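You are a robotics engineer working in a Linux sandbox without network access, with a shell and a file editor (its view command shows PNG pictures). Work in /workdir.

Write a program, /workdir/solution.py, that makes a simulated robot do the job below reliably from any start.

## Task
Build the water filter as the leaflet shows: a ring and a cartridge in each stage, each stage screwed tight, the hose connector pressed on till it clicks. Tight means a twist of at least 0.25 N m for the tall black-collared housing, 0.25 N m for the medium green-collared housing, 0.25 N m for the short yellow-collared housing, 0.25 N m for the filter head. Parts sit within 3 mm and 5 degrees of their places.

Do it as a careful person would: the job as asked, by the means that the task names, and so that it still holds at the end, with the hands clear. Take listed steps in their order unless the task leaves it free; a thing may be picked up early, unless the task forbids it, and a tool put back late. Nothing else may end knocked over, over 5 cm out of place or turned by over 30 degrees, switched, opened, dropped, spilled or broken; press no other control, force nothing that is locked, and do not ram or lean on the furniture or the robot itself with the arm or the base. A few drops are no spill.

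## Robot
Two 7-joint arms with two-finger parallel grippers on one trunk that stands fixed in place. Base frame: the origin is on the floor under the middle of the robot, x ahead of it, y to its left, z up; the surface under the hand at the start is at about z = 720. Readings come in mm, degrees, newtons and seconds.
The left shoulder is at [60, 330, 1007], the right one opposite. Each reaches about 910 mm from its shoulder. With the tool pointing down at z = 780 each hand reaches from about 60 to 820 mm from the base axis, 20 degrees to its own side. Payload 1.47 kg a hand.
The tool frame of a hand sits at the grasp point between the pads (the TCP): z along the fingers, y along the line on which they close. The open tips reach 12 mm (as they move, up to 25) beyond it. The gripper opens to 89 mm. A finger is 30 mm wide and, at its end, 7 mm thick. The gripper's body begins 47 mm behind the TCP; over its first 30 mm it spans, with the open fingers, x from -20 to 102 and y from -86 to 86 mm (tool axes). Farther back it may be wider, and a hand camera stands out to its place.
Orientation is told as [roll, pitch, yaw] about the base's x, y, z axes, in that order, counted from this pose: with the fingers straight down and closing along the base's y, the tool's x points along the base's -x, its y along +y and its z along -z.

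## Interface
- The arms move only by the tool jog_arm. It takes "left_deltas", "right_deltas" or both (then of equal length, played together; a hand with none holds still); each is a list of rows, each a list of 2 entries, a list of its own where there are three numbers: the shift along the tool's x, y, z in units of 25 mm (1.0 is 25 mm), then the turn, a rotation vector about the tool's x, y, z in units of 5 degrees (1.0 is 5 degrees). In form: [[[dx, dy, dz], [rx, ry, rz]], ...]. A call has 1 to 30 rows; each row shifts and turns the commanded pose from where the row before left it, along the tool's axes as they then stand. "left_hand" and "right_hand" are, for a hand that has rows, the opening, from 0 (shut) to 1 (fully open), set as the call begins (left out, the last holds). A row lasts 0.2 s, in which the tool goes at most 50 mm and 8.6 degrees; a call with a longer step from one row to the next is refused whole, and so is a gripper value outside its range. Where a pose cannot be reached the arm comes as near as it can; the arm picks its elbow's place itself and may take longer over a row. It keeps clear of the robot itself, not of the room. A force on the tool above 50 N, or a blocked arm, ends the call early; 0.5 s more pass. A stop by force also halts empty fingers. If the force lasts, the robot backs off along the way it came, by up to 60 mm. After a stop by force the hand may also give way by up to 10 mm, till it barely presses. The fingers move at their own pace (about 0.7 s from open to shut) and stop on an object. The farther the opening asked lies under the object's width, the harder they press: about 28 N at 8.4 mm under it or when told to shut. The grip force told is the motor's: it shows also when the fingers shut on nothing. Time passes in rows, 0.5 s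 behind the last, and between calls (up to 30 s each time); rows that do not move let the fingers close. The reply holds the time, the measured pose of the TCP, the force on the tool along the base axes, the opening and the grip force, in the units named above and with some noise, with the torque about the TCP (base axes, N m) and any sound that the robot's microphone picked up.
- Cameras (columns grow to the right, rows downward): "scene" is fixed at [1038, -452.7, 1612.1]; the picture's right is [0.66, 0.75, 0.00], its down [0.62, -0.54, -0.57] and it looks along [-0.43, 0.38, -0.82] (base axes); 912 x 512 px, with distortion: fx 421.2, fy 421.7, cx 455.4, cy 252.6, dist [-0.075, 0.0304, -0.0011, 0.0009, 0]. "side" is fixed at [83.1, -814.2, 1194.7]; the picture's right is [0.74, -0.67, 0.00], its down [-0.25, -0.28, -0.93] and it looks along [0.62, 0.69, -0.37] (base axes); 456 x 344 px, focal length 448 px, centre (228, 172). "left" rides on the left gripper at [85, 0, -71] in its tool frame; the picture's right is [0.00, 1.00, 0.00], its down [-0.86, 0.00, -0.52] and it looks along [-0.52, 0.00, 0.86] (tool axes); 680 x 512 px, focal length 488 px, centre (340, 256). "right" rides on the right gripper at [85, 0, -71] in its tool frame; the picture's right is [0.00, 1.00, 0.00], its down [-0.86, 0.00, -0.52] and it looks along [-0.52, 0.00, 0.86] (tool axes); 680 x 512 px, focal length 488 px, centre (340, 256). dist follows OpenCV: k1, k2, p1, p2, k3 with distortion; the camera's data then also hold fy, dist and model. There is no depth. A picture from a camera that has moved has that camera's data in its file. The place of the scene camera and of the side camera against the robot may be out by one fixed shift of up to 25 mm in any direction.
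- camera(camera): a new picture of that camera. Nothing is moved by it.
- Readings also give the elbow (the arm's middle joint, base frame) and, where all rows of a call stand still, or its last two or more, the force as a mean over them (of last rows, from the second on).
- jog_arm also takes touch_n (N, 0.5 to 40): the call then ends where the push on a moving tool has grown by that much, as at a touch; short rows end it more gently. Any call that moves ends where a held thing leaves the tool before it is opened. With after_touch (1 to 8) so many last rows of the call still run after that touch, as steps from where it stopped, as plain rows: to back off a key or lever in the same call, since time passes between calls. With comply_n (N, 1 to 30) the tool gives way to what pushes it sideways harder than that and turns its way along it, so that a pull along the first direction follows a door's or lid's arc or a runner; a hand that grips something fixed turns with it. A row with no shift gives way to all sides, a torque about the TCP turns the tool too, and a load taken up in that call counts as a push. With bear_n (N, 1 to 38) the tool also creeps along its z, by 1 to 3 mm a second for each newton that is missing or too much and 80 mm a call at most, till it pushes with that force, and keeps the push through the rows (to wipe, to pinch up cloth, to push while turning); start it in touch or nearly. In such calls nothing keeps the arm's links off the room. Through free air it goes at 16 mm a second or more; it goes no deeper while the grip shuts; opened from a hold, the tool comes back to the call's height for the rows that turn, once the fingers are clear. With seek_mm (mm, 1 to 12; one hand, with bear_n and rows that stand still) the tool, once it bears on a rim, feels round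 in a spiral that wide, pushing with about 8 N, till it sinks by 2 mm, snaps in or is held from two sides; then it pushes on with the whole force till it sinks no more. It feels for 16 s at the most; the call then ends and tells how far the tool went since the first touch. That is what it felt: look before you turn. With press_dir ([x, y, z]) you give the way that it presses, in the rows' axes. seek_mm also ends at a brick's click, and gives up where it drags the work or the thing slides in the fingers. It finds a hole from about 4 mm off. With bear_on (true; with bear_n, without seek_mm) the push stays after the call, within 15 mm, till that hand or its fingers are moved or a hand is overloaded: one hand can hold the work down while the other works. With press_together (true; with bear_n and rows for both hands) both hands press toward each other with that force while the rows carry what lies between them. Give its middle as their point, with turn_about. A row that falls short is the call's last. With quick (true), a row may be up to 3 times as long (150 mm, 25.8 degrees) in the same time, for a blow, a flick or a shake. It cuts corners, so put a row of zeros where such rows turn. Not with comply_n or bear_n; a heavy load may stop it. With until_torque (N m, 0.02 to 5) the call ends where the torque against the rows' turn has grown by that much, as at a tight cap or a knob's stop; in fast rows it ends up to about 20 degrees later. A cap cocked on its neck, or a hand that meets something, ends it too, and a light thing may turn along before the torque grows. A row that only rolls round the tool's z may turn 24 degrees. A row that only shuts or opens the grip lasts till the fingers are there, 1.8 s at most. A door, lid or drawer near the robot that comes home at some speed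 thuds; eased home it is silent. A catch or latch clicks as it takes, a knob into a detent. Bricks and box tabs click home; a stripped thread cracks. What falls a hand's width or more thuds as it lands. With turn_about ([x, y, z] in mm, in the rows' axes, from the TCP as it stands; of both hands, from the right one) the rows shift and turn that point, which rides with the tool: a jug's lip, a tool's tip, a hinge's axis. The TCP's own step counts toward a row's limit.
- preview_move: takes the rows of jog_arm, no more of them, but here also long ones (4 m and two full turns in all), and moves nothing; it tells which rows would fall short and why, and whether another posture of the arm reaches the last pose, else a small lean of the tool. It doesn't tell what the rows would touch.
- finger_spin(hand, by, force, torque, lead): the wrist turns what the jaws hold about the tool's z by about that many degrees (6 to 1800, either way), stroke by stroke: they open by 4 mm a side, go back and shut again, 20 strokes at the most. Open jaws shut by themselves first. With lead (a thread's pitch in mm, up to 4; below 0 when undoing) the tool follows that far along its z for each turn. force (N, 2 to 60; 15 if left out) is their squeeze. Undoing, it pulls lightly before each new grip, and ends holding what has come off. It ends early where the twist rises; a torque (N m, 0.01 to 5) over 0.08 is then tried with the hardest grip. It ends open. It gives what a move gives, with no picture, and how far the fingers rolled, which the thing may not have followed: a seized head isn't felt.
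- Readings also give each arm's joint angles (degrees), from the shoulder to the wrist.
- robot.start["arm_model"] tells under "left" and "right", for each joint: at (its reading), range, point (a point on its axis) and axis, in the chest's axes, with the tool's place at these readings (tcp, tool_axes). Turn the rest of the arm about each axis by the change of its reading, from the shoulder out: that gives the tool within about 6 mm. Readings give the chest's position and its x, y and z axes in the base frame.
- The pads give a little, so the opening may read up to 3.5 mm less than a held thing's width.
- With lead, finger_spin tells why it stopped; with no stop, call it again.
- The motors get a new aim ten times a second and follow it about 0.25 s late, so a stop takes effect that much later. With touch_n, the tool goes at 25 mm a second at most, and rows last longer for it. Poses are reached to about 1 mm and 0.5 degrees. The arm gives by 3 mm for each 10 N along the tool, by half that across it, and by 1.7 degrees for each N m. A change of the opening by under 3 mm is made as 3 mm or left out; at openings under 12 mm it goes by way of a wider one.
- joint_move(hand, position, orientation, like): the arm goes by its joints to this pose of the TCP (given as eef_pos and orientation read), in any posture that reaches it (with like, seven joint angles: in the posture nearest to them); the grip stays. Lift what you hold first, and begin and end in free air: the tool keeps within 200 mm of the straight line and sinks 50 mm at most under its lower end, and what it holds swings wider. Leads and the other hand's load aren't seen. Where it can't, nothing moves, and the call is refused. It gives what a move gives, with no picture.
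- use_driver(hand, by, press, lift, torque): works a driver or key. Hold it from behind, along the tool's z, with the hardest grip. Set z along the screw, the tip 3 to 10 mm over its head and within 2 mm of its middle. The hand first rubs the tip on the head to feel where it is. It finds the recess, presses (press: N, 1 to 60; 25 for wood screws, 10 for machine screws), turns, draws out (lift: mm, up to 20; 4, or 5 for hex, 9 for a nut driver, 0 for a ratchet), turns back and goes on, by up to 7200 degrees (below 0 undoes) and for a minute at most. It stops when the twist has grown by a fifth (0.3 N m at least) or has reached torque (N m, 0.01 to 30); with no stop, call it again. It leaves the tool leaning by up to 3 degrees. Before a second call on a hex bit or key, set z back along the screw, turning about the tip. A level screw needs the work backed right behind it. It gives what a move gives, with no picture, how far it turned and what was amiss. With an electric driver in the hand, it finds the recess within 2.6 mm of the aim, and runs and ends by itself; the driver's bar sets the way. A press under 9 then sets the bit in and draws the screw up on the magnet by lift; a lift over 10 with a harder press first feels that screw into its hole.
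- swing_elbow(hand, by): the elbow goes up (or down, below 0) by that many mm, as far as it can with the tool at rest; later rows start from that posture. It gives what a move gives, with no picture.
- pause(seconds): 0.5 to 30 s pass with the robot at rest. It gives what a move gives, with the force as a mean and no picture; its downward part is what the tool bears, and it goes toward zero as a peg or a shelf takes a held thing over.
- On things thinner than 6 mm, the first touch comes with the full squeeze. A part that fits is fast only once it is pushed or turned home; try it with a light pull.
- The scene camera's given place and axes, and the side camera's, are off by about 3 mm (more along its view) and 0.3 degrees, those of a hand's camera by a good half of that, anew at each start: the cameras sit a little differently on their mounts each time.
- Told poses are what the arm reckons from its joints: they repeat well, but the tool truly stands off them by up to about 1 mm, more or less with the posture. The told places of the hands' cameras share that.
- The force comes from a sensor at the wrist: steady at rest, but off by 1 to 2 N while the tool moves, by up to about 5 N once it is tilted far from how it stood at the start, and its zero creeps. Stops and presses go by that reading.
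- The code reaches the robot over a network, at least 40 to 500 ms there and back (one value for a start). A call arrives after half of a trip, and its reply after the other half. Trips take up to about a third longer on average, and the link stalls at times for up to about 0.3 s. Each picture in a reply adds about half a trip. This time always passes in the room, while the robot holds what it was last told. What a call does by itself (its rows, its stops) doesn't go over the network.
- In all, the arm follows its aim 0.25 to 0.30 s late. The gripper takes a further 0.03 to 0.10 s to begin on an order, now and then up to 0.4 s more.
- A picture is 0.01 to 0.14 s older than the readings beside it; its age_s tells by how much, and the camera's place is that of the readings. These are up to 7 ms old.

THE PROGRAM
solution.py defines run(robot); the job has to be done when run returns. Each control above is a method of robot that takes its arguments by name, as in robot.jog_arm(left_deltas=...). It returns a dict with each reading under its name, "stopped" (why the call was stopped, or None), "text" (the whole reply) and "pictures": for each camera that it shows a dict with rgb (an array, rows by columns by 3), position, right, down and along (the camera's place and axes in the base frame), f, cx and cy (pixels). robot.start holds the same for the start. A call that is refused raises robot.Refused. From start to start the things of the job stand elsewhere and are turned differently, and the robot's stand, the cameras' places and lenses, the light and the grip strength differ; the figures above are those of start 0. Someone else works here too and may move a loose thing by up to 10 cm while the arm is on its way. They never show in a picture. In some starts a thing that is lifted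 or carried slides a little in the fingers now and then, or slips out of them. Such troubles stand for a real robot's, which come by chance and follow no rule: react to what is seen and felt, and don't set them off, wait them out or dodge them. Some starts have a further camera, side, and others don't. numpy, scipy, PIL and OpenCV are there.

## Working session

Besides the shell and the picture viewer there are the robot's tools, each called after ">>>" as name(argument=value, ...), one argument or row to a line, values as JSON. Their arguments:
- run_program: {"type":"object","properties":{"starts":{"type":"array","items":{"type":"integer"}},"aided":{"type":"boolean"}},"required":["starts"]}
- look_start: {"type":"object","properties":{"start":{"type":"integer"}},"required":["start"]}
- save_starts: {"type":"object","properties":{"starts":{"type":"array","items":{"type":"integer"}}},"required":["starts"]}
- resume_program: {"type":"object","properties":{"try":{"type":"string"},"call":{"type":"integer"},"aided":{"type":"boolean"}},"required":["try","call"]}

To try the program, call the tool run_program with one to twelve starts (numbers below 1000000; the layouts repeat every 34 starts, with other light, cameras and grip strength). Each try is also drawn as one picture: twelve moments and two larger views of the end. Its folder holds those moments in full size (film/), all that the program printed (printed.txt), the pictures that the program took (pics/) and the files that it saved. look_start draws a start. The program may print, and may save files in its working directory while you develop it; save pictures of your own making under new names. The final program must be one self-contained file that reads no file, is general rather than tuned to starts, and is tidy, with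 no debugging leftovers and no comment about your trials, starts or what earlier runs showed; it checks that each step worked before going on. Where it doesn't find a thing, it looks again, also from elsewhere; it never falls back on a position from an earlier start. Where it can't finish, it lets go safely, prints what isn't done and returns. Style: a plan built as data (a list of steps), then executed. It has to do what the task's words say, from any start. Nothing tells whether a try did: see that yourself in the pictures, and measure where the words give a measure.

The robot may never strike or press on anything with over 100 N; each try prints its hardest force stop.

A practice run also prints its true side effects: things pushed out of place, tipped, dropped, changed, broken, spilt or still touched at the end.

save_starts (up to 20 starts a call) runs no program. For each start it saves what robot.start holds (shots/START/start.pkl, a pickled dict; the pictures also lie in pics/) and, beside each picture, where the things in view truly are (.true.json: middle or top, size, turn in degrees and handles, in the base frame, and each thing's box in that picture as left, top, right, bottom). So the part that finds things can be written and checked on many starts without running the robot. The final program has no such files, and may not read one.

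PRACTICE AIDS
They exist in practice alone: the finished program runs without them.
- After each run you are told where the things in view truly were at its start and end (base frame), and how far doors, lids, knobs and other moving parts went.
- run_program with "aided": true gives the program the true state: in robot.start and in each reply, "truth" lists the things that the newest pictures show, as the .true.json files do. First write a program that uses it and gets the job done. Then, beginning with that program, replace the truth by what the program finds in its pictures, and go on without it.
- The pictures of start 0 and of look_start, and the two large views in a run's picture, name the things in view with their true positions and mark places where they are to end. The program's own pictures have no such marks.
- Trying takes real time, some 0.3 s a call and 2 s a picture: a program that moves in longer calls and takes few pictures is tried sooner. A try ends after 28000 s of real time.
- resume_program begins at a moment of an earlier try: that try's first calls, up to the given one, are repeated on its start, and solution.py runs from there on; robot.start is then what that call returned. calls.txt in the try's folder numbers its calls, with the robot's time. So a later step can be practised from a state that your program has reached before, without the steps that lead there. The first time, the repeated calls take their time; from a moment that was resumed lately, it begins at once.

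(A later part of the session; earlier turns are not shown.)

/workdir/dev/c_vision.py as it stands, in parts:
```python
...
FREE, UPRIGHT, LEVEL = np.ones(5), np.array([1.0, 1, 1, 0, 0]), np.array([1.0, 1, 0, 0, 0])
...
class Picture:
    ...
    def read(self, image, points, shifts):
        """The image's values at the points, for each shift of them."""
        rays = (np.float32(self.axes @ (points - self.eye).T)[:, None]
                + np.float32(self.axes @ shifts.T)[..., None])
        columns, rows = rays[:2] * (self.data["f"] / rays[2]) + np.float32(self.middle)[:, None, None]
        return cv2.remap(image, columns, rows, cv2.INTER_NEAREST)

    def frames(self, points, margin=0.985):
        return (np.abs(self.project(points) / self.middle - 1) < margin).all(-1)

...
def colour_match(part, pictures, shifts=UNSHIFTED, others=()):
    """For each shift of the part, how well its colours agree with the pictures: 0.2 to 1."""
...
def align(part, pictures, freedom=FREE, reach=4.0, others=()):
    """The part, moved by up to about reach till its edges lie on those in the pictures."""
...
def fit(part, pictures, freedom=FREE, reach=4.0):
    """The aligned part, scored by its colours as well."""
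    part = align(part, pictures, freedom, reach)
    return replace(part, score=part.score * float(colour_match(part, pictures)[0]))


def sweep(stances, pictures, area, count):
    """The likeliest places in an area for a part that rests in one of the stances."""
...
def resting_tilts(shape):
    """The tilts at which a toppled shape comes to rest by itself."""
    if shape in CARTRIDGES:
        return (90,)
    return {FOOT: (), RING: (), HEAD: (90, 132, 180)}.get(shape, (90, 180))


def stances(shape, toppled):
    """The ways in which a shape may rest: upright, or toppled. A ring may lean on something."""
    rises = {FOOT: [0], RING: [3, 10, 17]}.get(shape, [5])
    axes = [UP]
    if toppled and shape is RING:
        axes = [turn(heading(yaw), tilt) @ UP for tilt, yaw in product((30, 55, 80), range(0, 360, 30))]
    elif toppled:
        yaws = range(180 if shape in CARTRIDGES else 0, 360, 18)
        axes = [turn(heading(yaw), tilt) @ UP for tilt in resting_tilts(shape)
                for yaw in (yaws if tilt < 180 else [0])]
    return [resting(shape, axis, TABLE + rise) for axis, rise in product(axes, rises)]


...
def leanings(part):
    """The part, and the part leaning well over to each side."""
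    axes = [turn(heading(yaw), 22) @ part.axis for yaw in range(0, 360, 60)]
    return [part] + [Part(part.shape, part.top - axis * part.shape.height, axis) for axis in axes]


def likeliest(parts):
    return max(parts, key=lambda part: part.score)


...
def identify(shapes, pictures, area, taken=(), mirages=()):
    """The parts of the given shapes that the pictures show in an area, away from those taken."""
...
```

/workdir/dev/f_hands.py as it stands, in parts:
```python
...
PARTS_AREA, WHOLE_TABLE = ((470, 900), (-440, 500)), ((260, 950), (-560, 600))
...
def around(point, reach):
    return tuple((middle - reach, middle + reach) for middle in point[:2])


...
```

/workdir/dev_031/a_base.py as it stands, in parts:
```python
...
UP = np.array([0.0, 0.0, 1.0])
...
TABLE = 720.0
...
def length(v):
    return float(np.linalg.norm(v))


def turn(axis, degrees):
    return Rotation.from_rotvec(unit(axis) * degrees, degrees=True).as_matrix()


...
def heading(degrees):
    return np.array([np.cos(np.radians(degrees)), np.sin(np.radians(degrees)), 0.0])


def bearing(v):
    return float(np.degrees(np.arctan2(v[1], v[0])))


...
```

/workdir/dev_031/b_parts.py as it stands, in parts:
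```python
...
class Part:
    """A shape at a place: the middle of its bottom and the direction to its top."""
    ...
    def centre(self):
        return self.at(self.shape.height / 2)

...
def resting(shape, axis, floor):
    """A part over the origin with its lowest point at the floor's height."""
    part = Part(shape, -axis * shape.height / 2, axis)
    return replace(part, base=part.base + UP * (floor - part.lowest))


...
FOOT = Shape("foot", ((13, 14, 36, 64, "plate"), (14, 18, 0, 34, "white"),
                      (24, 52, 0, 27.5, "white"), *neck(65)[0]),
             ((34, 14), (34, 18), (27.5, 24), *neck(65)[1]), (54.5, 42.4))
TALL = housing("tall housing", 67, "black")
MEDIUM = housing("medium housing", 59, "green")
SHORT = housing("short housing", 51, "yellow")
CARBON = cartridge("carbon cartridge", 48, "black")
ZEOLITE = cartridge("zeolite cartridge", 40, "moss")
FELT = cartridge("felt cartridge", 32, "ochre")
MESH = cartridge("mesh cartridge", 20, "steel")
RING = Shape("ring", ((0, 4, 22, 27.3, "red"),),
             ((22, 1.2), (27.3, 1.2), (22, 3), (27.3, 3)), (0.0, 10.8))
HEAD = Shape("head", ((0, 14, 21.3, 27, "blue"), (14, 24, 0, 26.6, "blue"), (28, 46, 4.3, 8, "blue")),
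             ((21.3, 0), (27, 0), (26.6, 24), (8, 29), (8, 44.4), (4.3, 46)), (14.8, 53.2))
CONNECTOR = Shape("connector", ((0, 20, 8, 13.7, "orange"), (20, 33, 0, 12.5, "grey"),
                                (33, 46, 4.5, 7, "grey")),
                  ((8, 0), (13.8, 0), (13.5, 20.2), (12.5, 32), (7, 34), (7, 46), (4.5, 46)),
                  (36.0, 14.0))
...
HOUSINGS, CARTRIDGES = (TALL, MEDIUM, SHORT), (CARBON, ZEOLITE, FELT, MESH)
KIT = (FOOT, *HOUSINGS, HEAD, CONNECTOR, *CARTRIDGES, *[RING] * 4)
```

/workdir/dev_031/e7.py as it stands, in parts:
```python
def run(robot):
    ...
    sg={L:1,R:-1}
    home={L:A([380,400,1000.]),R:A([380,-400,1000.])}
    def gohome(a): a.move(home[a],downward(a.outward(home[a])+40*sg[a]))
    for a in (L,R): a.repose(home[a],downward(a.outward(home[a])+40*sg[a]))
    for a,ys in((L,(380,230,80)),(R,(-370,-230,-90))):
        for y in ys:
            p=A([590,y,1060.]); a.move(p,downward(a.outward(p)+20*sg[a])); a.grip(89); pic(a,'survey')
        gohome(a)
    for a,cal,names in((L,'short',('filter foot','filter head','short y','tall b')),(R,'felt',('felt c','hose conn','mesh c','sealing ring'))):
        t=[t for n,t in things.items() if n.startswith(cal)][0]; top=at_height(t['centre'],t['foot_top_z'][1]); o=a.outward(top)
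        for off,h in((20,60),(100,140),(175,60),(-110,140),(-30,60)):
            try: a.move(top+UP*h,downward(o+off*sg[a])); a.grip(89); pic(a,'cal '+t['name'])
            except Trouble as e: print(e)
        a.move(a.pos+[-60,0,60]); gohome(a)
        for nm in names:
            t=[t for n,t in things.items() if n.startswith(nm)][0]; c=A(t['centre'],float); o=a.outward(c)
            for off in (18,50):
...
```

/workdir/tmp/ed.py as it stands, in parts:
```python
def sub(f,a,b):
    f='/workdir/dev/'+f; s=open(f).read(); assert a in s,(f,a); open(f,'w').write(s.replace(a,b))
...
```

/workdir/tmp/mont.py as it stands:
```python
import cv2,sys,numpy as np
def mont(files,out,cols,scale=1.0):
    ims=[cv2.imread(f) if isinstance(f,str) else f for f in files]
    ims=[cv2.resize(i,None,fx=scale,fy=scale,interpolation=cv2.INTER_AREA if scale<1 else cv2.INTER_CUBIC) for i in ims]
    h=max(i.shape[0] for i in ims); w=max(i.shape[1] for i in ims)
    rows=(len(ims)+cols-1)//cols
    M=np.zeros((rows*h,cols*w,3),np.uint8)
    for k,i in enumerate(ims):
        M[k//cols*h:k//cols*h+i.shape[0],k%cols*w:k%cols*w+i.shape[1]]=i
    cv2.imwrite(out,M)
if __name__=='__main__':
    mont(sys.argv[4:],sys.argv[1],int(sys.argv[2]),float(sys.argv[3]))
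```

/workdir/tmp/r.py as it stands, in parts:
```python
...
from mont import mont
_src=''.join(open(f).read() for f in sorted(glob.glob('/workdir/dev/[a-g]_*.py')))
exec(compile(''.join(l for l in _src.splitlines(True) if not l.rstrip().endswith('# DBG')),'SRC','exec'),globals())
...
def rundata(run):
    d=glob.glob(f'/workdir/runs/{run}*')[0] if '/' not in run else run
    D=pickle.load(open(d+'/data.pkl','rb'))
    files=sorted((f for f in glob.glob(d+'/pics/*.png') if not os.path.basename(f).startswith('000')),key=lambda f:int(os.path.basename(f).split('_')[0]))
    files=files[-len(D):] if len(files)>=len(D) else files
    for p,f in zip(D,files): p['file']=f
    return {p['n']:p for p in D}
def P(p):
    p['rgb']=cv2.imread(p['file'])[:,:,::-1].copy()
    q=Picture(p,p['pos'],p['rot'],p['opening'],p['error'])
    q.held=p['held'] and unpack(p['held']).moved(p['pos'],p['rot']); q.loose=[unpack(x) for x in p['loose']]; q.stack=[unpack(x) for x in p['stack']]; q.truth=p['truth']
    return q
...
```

```bash
cd /workdir && cut -c1-260 runs/032_start114/printed.txt | grep -v "^ *$" | head -50
```

```text
   4  622   search zeol [586  31 723] t88 s0.36 err[242.5 192.6 -13.1] T90
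  17  646   park [-22.7  -1.9  18.   -0.3  10.2   1.2 -10. ]
  31  674 survey 1 of 1 zeol [ 583 -348  736] t95 s0.30 err[ 238.6 -185.7   -0.4] T90
  31  674 STEP put zeolite cartridge
  33  706   park [-46.3  -8.9  35.2  -0.8  22.4   5.  -22.2]
  38  713   search zeol [ 826 -368  741] t98 s0.30 err[ 481.9 -206.2    5.2] T90
  51  737   park [-2.7  0.3  2.1 -0.3  1.1  0.4 -1.4]
  64  763 survey 1 of 1 zeol [ 825 -369  742] t98 s0.42 err[ 480.5 -206.5    6.2] T90
  66  793   park [-34.8  -4.5  27.1  -0.8  16.    2.9 -16.2]
  71  801   search zeol [ 935 -359  729] t90 s0.30 err[ 591.4 -197.2   -7.2] T90
  84  826   park [-7.4 -0.   5.8 -0.3  3.3  0.4 -3.3]
  97  851 survey 1 of 1 zeol [310  19 757] t87 s0.29 err[-34.1 181.3  21. ] T90
 101  874   seen zeol [319  13 753] t138 s0.29 err[-25.4 175.4  16.5] T90 0.17 0.31 moved 11.4
 106  886   search zeol [ 344 -163  737] t90 s0.56 err[-0.2 -1.3  0.9] T90
 107  892   park [-52.4 -11.7  39.   -1.4  26.    7.1 -25.8]
 112  901   seen zeol [ 343 -162  736] t91 s0.84 err[-0.9 -0.3 -0.4] T90 0.74 0.74 moved 1.8
 112  901   grasp right side cost 1.4 lean 10 w 32 lays
 117  908   last zeol [ 343 -162  736] t91 s0.83 err[-1.  -0.4 -0.4] T90 moved 0.2
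 120  916   grip w 31.6 of 32.0 short -1.0 [-0.5 -0.3  1.7]
 122  918   hold zeol [ 342 -162  763] t90 s0.95 err[-0.5  0.  -0.6] T90 exp zeol [ 342 -162  763] t91 s0.84 err[-0.8 -0.1 -0.5] T90 d [ 0.3  0.1 -0. ] ang 0.4
 122  918   set down at [ 378.  -112.1  736. ] [ 0.5 -0.8  0. ] lean 10
 124  923   hold zeol [ 378 -112  761] t90 s0.93 err[-0.4  0.5 -0.3] T90 exp zeol [ 378 -112  761] t90 s0.95 err[-0.2  0.3 -0.3] T90 d [ 0.3 -0.   0. ] ang 0.1
 129  933   lower [ 0.5  0.3 -0.5] F [-0.5 -0.8  0.5]
 135  945   seen zeol [ 378 -111  735] t90 s0.91 err[-0.8  0.9 -0.8] T90 0.80 0.80 moved 0.8
 135  945   grasp right side cost 3.2 lean 30 w 32 
 140  953   last zeol [ 378 -111  735] t90 s0.73 err[-1.3  1.2 -0.8] T90 moved 0.6
 143  960   grip w 31.6 of 32.0 short 0.8 [-0.3 -0.7  1.9]
 145  962   hold zeol [ 379 -112  764] t90 s0.84 err[-0.4 -0.1  0.2] T90 exp zeol [ 378 -111  764] t90 s0.91 err[-1.1  1.3 -0.4] T90 d [ 1.1  0.1 -1.3] ang 0.4
 145  962   set down at [ 378.  -112.1  740. ] [0. 0. 1.] lean 60
 148  972   hold zeol [ 378 -112  767] t1 s0.86 err[-0.5  0.1 -0.4] T180 exp zeol [ 378 -112  767] t0 s0.84 err[ 0.2  0.  -0.1] T180 d [-0.  -0.2  0.7] ang 0.7
 153  982   lower [ 0.3  0.3 -0.5] F [-0.5  0.2  2.3]
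 159  991   seen zeol [ 379 -112  738] t1 s0.99 err[ 0.4 -0.1 -1.6] T180 0.87 0.92 moved 1.8
 159  991   grasp right top cost 0.0 lean 0 w 32 
 163  997   last zeol [ 379 -112  738] t1 s0.86 err[ 0.3 -0.1 -1.6] T180 moved 0.2
 166 1005   grip w 31.6 of 32.0 short -0.7 [-0.8 -0.5  1.2]
 168 1007   hold zeol [ 379 -112  767] t1 s0.81 err[ 0.  -0.4 -1. ] T180 exp zeol [ 380 -113  766] t1 s0.99 err[ 0.9 -0.6 -1.8] T180 d [ 0.9 -0.1 -0.9] ang 0.7
 170 1010   hold zeol [429  69 877] t0 s0.86 err[-0.1 -0.4 -1.2] T180 exp zeol [429  68 877] t0 s0.81 err[-0.2 -0.5 -1. ] T180 d [-0.1  0.1  0.2] ang 0.1
 170 1010   track 0.92 [-0.8 -0.6] tall [388  74 809] t0 s0.00 err[-0.8 -0.6  0. ] T0
 176 1022   lower [ 0.2 -0.8 -1.3] F [-0.4 -0.4  1.3]
 182 1030   seen zeol [388  73 853] t1 s0.91 err[-0.6 -0.7 -0.9] T180 0.79 0.76 moved 1.8
 182 1030   track 0.86 [ 0.1 -0.6] tall [388  74 809] t0 s0.00 err[-0.8 -1.2  0. ] T0
 182 1030   seat off [ 0.2 -0.5 -1.4]
 182 1030   track 0.88 [-0.2 -0.1] tall [388  74 809] t0 s0.00 err[-1.  -1.3  0. ] T0
True
```

```bash
cd /workdir && cat tmp/sv3.py | head -40; cat > tmp/x.py <<'EOF'
exec(open('/workdir/tmp/r.py').read())
D=rundata('032_start114')
def B(p): return '%s %s t%.0f s%.2f'%(p.shape.name[:4],p.centre.round(),p.tilt,p.score)
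z=Part(ZEOLITE,np.array([344,-162,736.])-20*heading(43),heading(43))
for lo,hi in((1,31),(33,64),(66,97)):
    ps=[P(p) for n,p in D.items() if lo<=n<=hi]
    a=align(z,ps,FREE,3.0); print(lo,len(ps),'seen in',[n for n,p in D.items() if lo<=n<=hi and P(p).frames(z.centre,1.1)],'real',B(a),colour_match(a,ps))
    for g in sweep(stances(ZEOLITE,True),ps,WHOLE_TABLE,22):
        a=align(g,ps,FREE,6.0); c=float(colour_match(a,ps)[0])
        if a.score*c>.26 or length(a.centre-z.centre)<25: print('   ',B(g),'|',B(a),'col %.2f tot %.2f'%(c,c*a.score),'views',sum(p.frames(a.centre,1.0) for p in ps),'REAL'*bool(length(a.centre-z.centre)<25))
EOF
export OMP_NUM_THREADS=1 OPENBLAS_NUM_THREADS=1; time python3 tmp/x.py
```

```text
exec(open('tmp/r.py').read())
for r in sys.argv[1:]:
    D=rundata('runs/'+r); ns=sorted(D); Q=[P(D[n]) for n in ns[:6]]; L=P(D[ns[6]]).loose
    t=[t for q in Q for t in q.truth if t['name'].startswith('tall')][0]
    if t['tilt']<45: continue
    p=likeliest(fit(g,Q,FREE,6.0) for g in sweep(stances(TALL,True),Q,around(t['centre'],30),4))
    pts,nor,col=TALL.skin; v=[]
    for q in Q:
        ok=((unit(p.inside(q.eye)-pts)*nor).sum(1)>0.3)&q.visible(p,pts)&(col=='black')
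        if ok.any(): v.append(q.read(q.hsv,p.outside(pts[ok]),UNSHIFTED)[0])
    v=np.vstack(v); pc=lambda k,m:'%d-%d-%d'%tuple(np.percentile(v[:,k],(15,50,85))*m)
    sib=[fit(Part(sh,p.base+k*p.axis*(TALL.height-sh.height),p.axis),Q,FREE,6.0).score for sh in HOUSINGS for k in (0,1)]
    print(r,'h',pc(0,1),'s',pc(1,100),'v',pc(2,100),np.round(sib,2),'edges %.2f'%align(p,Q).score,flush=True)
1 14 seen in [14, 27] real zeol [ 343. -163.  736.] t92 s0.54 [0.69]
    zeol [ 839. -368.  741.] t90 s0.20 | zeol [ 824. -369.  743.] t103 s0.41 col 0.67 tot 0.28 views 5 
    zeol [ 581. -347.  741.] t90 s0.18 | zeol [ 583. -348.  735.] t95 s0.32 col 0.89 tot 0.29 views 4 
    zeol [581. 454. 741.] t90 s0.16 | zeol [583. 452. 741.] t99 s0.32 col 0.82 tot 0.26 views 5 
33 14 seen in [46, 48, 50, 60] real zeol [ 343. -163.  736.] t89 s0.63 [0.69]
    zeol [ 827. -368.  741.] t90 s0.25 | zeol [ 824. -369.  743.] t99 s0.47 col 0.88 tot 0.41 views 6 
    zeol [ 854. -371.  741.] t90 s0.21 | zeol [ 833. -369.  754.] t97 s0.43 col 0.87 tot 0.37 views 6 
    zeol [605. 400. 741.] t90 s0.19 | zeol [602. 399. 754.] t106 s0.34 col 0.77 tot 0.27 views 5 
    zeol [ 344. -161.  741.] t90 s0.17 | zeol [ 346. -160.  736.] t96 s0.34 col 0.75 tot 0.25 views 3 REAL
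    zeol [ 818. -230.  741.] t90 s0.16 | zeol [ 822. -229.  737.] t88 s0.43 col 0.66 tot 0.28 views 9 
    zeol [ 869. -491.  741.] t90 s0.15 | zeol [ 888. -497.  724.] t87 s0.31 col 0.96 tot 0.29 views 5 
66 14 seen in [81, 93] real zeol [ 343. -163.  736.] t92 s0.49 [0.69]
    zeol [ 839. -368.  741.] t90 s0.18 | zeol [ 824. -367.  742.] t96 s0.41 col 0.67 tot 0.27 views 7 
    zeol [308.  16. 741.] t90 s0.16 | zeol [310.  20. 754.] t87 s0.46 col 0.60 tot 0.27 views 0 
    zeol [ 581. -347.  741.] t90 s0.16 | zeol [ 584. -347.  727.] t110 s0.30 col 0.88 tot 0.27 views 4 
    zeol [581. 454. 741.] t90 s0.15 | zeol [583. 452. 740.] t99 s0.35 col 0.80 tot 0.28 views 4 
real	0m48.510s
user	0m45.095s
sys	0m0.467s
```

```bash
cd /workdir && cat > tmp/x.py <<'EOF'
exec(open('/workdir/tmp/r.py').read())
import time
D=rundata('032_start114')
def B(p): return '%s t%.0f y%.0f s%.2f'%(p.centre.round(),p.tilt,bearing(p.axis)%180,p.score)
c=np.array([344,-162,736.])
for lo,hi in((1,31),(33,64),(66,97)):
    ps=[P(p) for n,p in D.items() if lo<=n<=hi]
    for g in sweep(stances(ZEOLITE,True),ps,around(c,20),1):
        t=time.time(); a=fit(g,ps,FREE,6.0); t=time.time()-t
        print(lo,'guess',B(g),'| fit',B(a),'%.2fs'%t,'| again',B(fit(a,ps)),'| leanings',B(likeliest(fit(x,ps) for x in leanings(a))),'| lower',B(fit(replace(g,base=g.base-5*UP),ps,FREE,6.0)),'| r3',B(fit(replace(g,base=g.base-5*UP),ps,FREE,3.0)))
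    st=[resting(ZEOLITE,s.axis,TABLE) for s in stances(ZEOLITE,True)]
    for g in sweep(st,ps,around(c,20),1): print('    on table: guess',B(g),'| fit',B(fit(g,ps,FREE,6.0)))
    st=[resting(ZEOLITE,heading(y),TABLE) for y in range(0,180,9)]
    for g in sweep(st,ps,around(c,20),1): print('    fine: guess',B(g),'| fit',B(fit(g,ps,FREE,6.0)))
EOF
export OMP_NUM_THREADS=1 OPENBLAS_NUM_THREADS=1; time python3 tmp/x.py
```

```text
1 guess [ 348. -164.  741.] t90 y54 s0.20 | fit [ 343. -163.  736.] t88 y42 s0.37 0.04s | again [ 343. -163.  736.] t88 y42 s0.36 | leanings [ 343. -163.  736.] t88 y42 s0.37 | lower [ 349. -165.  727.] t96 y42 s0.26 | r3 [ 349. -167.  734.] t84 y46 s0.19
    on table: guess [ 348. -164.  736.] t90 y54 s0.22 | fit [ 349. -165.  727.] t96 y42 s0.26
    fine: guess [ 345. -164.  736.] t90 y45 s0.28 | fit [ 343. -163.  736.] t92 y41 s0.36
33 guess [ 342. -161.  741.] t90 y126 s0.23 | fit [ 346. -160.  735.] t96 y131 s0.24 0.04s | again [ 346. -160.  735.] t97 y131 s0.26 | leanings [ 347. -160.  725.] t93 y133 s0.35 | lower [ 347. -160.  725.] t93 y133 s0.34 | r3 [ 346. -160.  735.] t97 y131 s0.25
    on table: guess [ 342. -161.  736.] t90 y54 s0.23 | fit [ 343. -163.  736.] t91 y43 s0.44
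    fine: guess [ 342. -161.  736.] t90 y54 s0.23 | fit [ 343. -163.  736.] t89 y43 s0.44
66 guess [ 348. -164.  741.] t90 y54 s0.19 | fit [ 344. -168.  741.] t81 y38 s0.20 0.03s | again [ 342. -169.  743.] t67 y43 s0.17 | leanings [ 342. -163.  742.] t88 y45 s0.38 | lower [ 347. -166.  729.] t88 y41 s0.27 | r3 [ 349. -162.  732.] t96 y45 s0.24
    on table: guess [ 348. -164.  736.] t90 y54 s0.20 | fit [ 347. -166.  729.] t88 y41 s0.27
    fine: guess [ 345. -164.  736.] t90 y45 s0.27 | fit [ 343. -163.  736.] t92 y42 s0.34
real	0m3.090s
user	0m2.983s
sys	0m0.069s
```

```bash
cd /workdir && cat > tmp/e.py <<'EOF'
exec(open('/workdir/tmp/ed.py').read())
sub('c_vision.py','''    elif toppled:
        yaws = range(180 if shape in CARTRIDGES else 0, 360, 18)
        axes = [turn(heading(yaw), tilt) @ UP for tilt in resting_tilts(shape)
                for yaw in (yaws if tilt < 180 else [0])]
''','''    elif toppled and shape in CARTRIDGES:
        axes, rises = [heading(yaw) for yaw in range(0, 180, 9)], [0, 5]
    elif toppled:
        axes = [turn(heading(yaw), tilt) @ UP for tilt in resting_tilts(shape)
                for yaw in (range(0, 360, 18) if tilt < 180 else [0])]
''')
EOF
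python3 tmp/e.py
cat > tmp/reg.py <<'EOF'
"""reg.py DEVDIR OUT : first surveys of saved runs against the truth"""
import sys,time
exec(open('/workdir/tmp/r.py').read().replace('/workdir/dev/','/workdir/%s/'%sys.argv[1]))
cv2.setNumThreads(1)
NM={'filter foot':FOOT,'tall':TALL,'medium':MEDIUM,'short':SHORT,'filter head':HEAD,'sealing':RING,'carbon':CARBON,'zeolite':ZEOLITE,'felt':FELT,'mesh':MESH,'hose':CONNECTOR}
out=open(sys.argv[2],'w')
for r in sorted(glob.glob('/workdir/runs/030_*')+glob.glob('/workdir/runs/029_*')+glob.glob('/workdir/runs/026_*')):
    D=rundata(r); ps=[P(D[n]) for n in sorted(D)[:6]]
    T={(t['name'],tuple(t['centre'])):t for q in ps for t in q.truth}.values()
    t0=time.time(); found=identify(list(KIT),ps,PARTS_AREA); row=[]
    for p in found:
        ts=[t for t in T if any(t['name'].startswith(k) and s is p.shape for k,s in NM.items())]
        e=min([length(p.centre-t['centre']) for t in ts]+[999])
        if e>12 or p.shape in CARTRIDGES and p.tilt>10: row.append('%s e%.0f s%.2f t%.0f'%(p.shape.name[:4],e,p.score,p.tilt))
    print(r[-12:],len(found),'%3.0fs'%(time.time()-t0),'; '.join(row),file=out,flush=True)
EOF
cat > tmp/x.py <<'EOF'
exec(open('/workdir/tmp/r.py').read())
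import time
D=rundata('032_start114')
def B(p): return '%s t%.0f s%.2f'%(p.centre.round(),p.tilt,p.score)
for lo,hi in((1,31),(33,64),(66,97)):
    ps=[P(p) for n,p in D.items() if lo<=n<=hi]; taken=[p for p in ps[-1].loose if p.shape is not ZEOLITE]+ps[-1].stack; mir=[]; t=time.time()
    for k in range(3):
        f=identify([ZEOLITE],ps,WHOLE_TABLE,taken,mir); print(lo,k,[B(p) for p in f],'%.0fs'%(time.time()-t),flush=True)
        if not f or length(f[0].centre-[344,-162,736])<12: break
        mir+=f
EOF
export OMP_NUM_THREADS=1 OPENBLAS_NUM_THREADS=1; time python3 tmp/x.py
(python3 tmp/reg.py dev_031 tmp/reg_old.txt > tmp/reg_old.log 2>&1 &) ; (python3 tmp/reg.py dev tmp/reg_new.txt > tmp/reg_new.log 2>&1 &); sleep 120; cat tmp/reg_*.txt tmp/reg_*.log
```

```text
1 0 ['[ 583. -348.  736.] t95 s0.30'] 55s
1 1 ['[ 819. -376.  733.] t87 s0.29'] 112s
1 2 ['[ 814. -126.  739.] t81 s0.22'] 175s
33 0 ['[ 824. -368.  742.] t98 s0.42'] 61s
33 1 ['[ 824. -368.  742.] t98 s0.29'] 124s
33 2 ['[ 822. -229.  736.] t89 s0.28'] 182s
66 0 ['[ 344. -162.  737.] t83 s0.42'] 56s
/026_start44 14  10s 
/026_start65 14 101s mesh e6 s0.48 t23
/026_start44 14  10s 
/026_start65 14  52s mesh e6 s0.48 t23
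/026_start69 14  13s 
/026_start71 14  13s 
real	6m54.795s
user	6m48.389s
sys	0m0.287s
```

```bash
cd /workdir; ps aux | grep -c "tmp/reg.py"; wc -l tmp/reg_old.txt tmp/reg_new.txt; diff tmp/reg_old.txt tmp/reg_new.txt | head -40; diff -r dev dev_031 | grep -v pycache | head -100
```

```text
3
 10 tmp/reg_old.txt
  5 tmp/reg_new.txt
 15 total
2c2
< /026_start65 14  52s mesh e6 s0.48 t23
---
> /026_start65 14 101s mesh e6 s0.48 t23
4,10c4,5
< /026_start71 14  13s 
< /026_start72 14  54s 
< /026_start73 14  43s mesh e7 s0.53 t23
< /026_start74 14   7s 
< /026_start75 14  11s 
< /026_start77 14  10s 
< /026_start79 14  32s 
---
> /026_start71 14  11s 
> /026_start72 14  98s 
diff -r dev/c_vision.py dev_031/c_vision.py
272,273d271
<     elif toppled and shape in CARTRIDGES:
<         axes, rises = [heading(yaw) for yaw in range(0, 180, 9)], [0, 5]
274a273
>         yaws = range(180 if shape in CARTRIDGES else 0, 360, 18)
276c275
<                 for yaw in (range(0, 360, 18) if tilt < 180 else [0])]
---
>                 for yaw in (yaws if tilt < 180 else [0])]
281c280
<     """The part, scored lower if it leans oddly, or if it was sought there in vain before."""
---
>     """The part, scored lower if it leans oddly, or if it was looked for there and was not there."""
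321c320
<                 count = 6 + 2 * shapes.count(shape) + len(taken) + len(mirages)
---
>                 count = 6 + 2 * shapes.count(shape) + sum(other.shape is shape for other in taken)
diff -r dev/f_hands.py dev_031/f_hands.py
157d156
<         room.mirages.append(part)
```

```bash
cd /workdir; cat build.py; wc -l dev/*.py
```

```text
import glob,sys
final='final' in sys.argv
src=''.join(open(f).read() for f in sorted(glob.glob('/workdir/dev/[a-g]_*.py')))
if final: src=''.join(l for l in src.splitlines(True) if not l.rstrip().endswith('# DBG'))
else: src+=open('/workdir/dev/z_dbg.py').read()
if 'stress' in sys.argv: src+=open('/workdir/dev/z_stress.py').read()
if 'search' in sys.argv: src+=open('/workdir/dev/z_search.py').read()
compile(src,'s','exec'); open('/workdir/solution.py','w').write(src); print(len(src.splitlines()),'lines')
    80 dev/a_base.py
   207 dev/b_parts.py
   356 dev/c_vision.py
   248 dev/d_arm.py
    12 dev/dbg.py
    18 dev/e1.py
    41 dev/e2.py
    45 dev/e3.py
    44 dev/e4.py
    23 dev/e5.py
    36 dev/e6.py
    35 dev/e7.py
   347 dev/e_room.py
   361 dev/f_hands.py
   358 dev/g_plan.py
    42 dev/lib0.py
    17 dev/x1.py
    47 dev/z_dbg.py
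    25 dev/z_search.py
    19 dev/z_stress.py
  2361 total
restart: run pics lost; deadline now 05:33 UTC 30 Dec
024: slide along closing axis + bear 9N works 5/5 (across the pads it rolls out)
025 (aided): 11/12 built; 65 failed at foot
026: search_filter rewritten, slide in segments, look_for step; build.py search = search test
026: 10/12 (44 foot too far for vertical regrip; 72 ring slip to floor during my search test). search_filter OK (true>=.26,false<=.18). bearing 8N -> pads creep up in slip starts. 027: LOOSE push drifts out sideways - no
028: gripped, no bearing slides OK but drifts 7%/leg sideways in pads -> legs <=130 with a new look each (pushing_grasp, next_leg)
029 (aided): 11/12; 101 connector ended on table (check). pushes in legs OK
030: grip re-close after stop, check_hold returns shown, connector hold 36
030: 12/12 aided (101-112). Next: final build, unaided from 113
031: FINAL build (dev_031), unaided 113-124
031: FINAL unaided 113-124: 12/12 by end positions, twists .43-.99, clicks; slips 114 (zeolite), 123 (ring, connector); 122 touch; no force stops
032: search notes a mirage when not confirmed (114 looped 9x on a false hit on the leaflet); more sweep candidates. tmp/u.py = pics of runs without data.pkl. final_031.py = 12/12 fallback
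```

```bash
cd /workdir; pkill -f tmp/reg.py; sed -n 255,356p dev/c_vision.py; sed -n 120,175p dev/f_hands.py
```

```text
        stance = stances[scores[:, i, j].argmax()]
        yield replace(stance, base=stance.base + grid[i, j], score=best[i, j])


def resting_tilts(shape):
    """The tilts at which a toppled shape comes to rest by itself."""
    if shape in CARTRIDGES:
        return (90,)
    return {FOOT: (), RING: (), HEAD: (90, 132, 180)}.get(shape, (90, 180))


def stances(shape, toppled):
    """The ways in which a shape may rest: upright, or toppled. A ring may lean on something."""
    rises = {FOOT: [0], RING: [3, 10, 17]}.get(shape, [5])
    axes = [UP]
    if toppled and shape is RING:
        axes = [turn(heading(yaw), tilt) @ UP for tilt, yaw in product((30, 55, 80), range(0, 360, 30))]
    elif toppled and shape in CARTRIDGES:
        axes, rises = [heading(yaw) for yaw in range(0, 180, 9)], [0, 5]
    elif toppled:
        axes = [turn(heading(yaw), tilt) @ UP for tilt in resting_tilts(shape)
                for yaw in (range(0, 360, 18) if tilt < 180 else [0])]
    return [resting(shape, axis, TABLE + rise) for axis, rise in product(axes, rises)]


def doubted(part, mirages):
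    """The part, scored lower if it leans oddly, or if it was sought there in vain before."""
    odd = min(abs(part.tilt - tilt) for tilt in (0, *resting_tilts(part.shape))) > 15
    misses = sum(length(other.centre - part.centre) < 25 for other in mirages if other.shape is part.shape)
    return replace(part, score=part.score * 0.75 ** odd * 0.7 ** misses)


def leanings(part):
    """The part, and the part leaning well over to each side."""
    axes = [turn(heading(yaw), 22) @ part.axis for yaw in range(0, 360, 60)]
    return [part] + [Part(part.shape, part.top - axis * part.shape.height, axis) for axis in axes]


def likeliest(parts):
    return max(parts, key=lambda part: part.score)


def assign(shapes, guesses):
    """The best choice among the guesses of one part for each shape, each at its own place."""
    places = []
    for part in sorted(guesses, key=lambda part: -part.score):
        place = next((place for place in places if length(part.centre - place[0].centre) < 24), None)
        if place is None:
            places.append([part])
        else:
            place.append(part)
    options = [[next((part for part in place if part.shape is shape), None) for place in places]
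               for shape in shapes]
    scores = [part.score if part else 0 for row in options for part in row]
    choice = linear_sum_assignment(np.reshape(scores, (len(shapes), len(places))), maximize=True)
    return [options[i][j] for i, j in zip(*choice) if options[i][j]]


def identify(shapes, pictures, area, taken=(), mirages=()):
    """The parts of the given shapes that the pictures show in an area, away from those taken."""
    guesses, found = [], []
    for toppled in (False, True):
        sure = [part.shape for part in found if part.score > 0.5]
        for shape in dict.fromkeys(shapes):
            kin = next((family for family in (HOUSINGS, CARTRIDGES) if shape in family), [shape])
            if any(sure.count(other) < shapes.count(other) for other in kin) and stances(shape, toppled):
                count = 6 + 2 * shapes.count(shape) + len(taken) + len(mirages)
                fits = [fit(guess, pictures, FREE, 6.0)
                        for guess in sweep(stances(shape, toppled), pictures, area, count)]
                fits = [part for part in fits if all(
                    other.gap(part.centre[None]) > 6 * (other.shape is not FOOT) for other in taken)]
                fits.sort(key=lambda part: -part.score)
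                fits += [likeliest(fit(guess, pictures) for guess in leanings(part))
                         for part in fits[:2] if part.tilt > 5]
                guesses += [doubted(part, mirages) for part in fits]
        found = assign(shapes, [part for part in guesses
                                if part.score > GLIMPSED and -14 < part.lowest - TABLE < 28])
    return found


def mount_error(foot, pictures):
    """How a camera sits on its hand, from pictures of the standing foot taken from many sides."""
    error, spread = np.zeros(6), np.array([1.8] * 3 + [0.3] * 3 + [50] * 2)
    for reach in (5.0, 1.5):
        rows, misses = [np.diag(1 / spread)], [-np.r_[error, 0, 0] / spread]
        for picture in pictures:
            seen = align(align(foot, [picture], LEVEL, reach), [picture], UPRIGHT, 1.0)
            ray = seen.top - picture.eye
            weight = (np.eye(3) - 0.85 * np.outer(unit(ray), unit(ray))) / 0.15 * (seen.score > 0.35)
            turns = np.cross(picture.rot.T, ray).T * np.radians(1)
            rows.append(weight @ np.hstack([picture.rot, turns, -np.eye(3)[:, :2]]))
            misses.append(weight @ (foot.top - seen.top))
        rows, misses = np.vstack(rows), np.concatenate(misses)
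        change = np.linalg.lstsq(rows, misses, rcond=None)[0]
        error, foot = error + change[:6], replace(foot, base=foot.base + [*change[6:], 0])
        for picture in pictures:
            picture.mount(error)
    if np.abs(rows @ change - misses).max() > 6 or sum(row.any() for row in rows[8::3]) < 4:
        raise Trouble("the pictures of the foot do not agree")
    return error


            if len(parts) <= len(shapes) / 2:
                raise Trouble("the parts are not to be seen")
            self.room = Room(parts)
        log("survey", len(parts), "of", len(shapes), *[brief(p) for p in parts if room or p.score < 0.5 or p.tilt > 10 or off(p) > 5])  # DBG

    def find(self, shape):
        """The nearest loose part of a shape."""
        if not self.room or all(part.shape is not shape for part in self.room.loose):
            self.survey()
        parts = [part for part in self.room.loose if part.shape is shape]
        if not parts:
            raise Trouble(f"the {shape.name} is not to be seen")
        return min(parts, key=lambda part: length(part.centre[:2]))

    def recognise(self, part, pictures, known_as=None):
        """A part as all the pictures show it near its supposed place, or None."""
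        others = [other for other in self.room.others(known_as or part)
                  if length(other.centre - part.centre) < 130]
        seen = align(part, pictures, FREE, 6.0, others)
        if seen.score < 0.72:
            fits = [align(guess, pictures, FREE, 10.0, others) for guess in leanings(part)]
            seen = likeliest([seen] + fits)
        scores = [align(seen, [picture], LEVEL, 0.8, others).score for picture in pictures]
        log("  seen", brief(seen), "%.2f %.2f" % tuple(scores), "moved %.1f" % length(seen.centre - part.centre))  # DBG
        if part.shape is RING and colour_match(seen, pictures, others=others)[0] < 0.5:
            return None
        return seen if seen.score > ALIGNED + 0.08 and min(scores) > ALIGNED else None

    def search(self, part):
        """Looks round the place where a part was supposed to be, then over the whole table."""
        room, pictures = self.room, []
        for y in (-50, 50):
            aside = turn(UP, self.arm.outward(part.centre)) @ [-65, y, 0]
            pos = at_height(part.centre + aside, TABLE + 240)
            pictures.append(self.view(pos, self.arm.facing(pos, -35), FULL_OPENING))
        found = identify([part.shape], pictures, WHOLE_TABLE, room.others(part), room.mirages)
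        log("  search", *[brief(p) for p in found])  # DBG
        room.mirages.append(part)
        if found and found[0].score > CONFIRMED:
            room.update(part, found[0])
            if length((found[0].centre - part.centre)[:2]) < 100:
                room.widen(found[0])
        else:
            room.update(part, None)
            self.survey(pictures)

    # ---- taking

    @property
    def holding(self):
        return self.held is not None and abs(self.arm.opening - self.grasp.width) < 5

    def plan_grasp(self, part):
        """Goes on with an arm that can take the part and returns its grasp; else with the nearer one."""
        arms = sorted(self.arms, key=lambda arm: length(part.centre - arm.chain.shoulder))
        for arm in arms:
```

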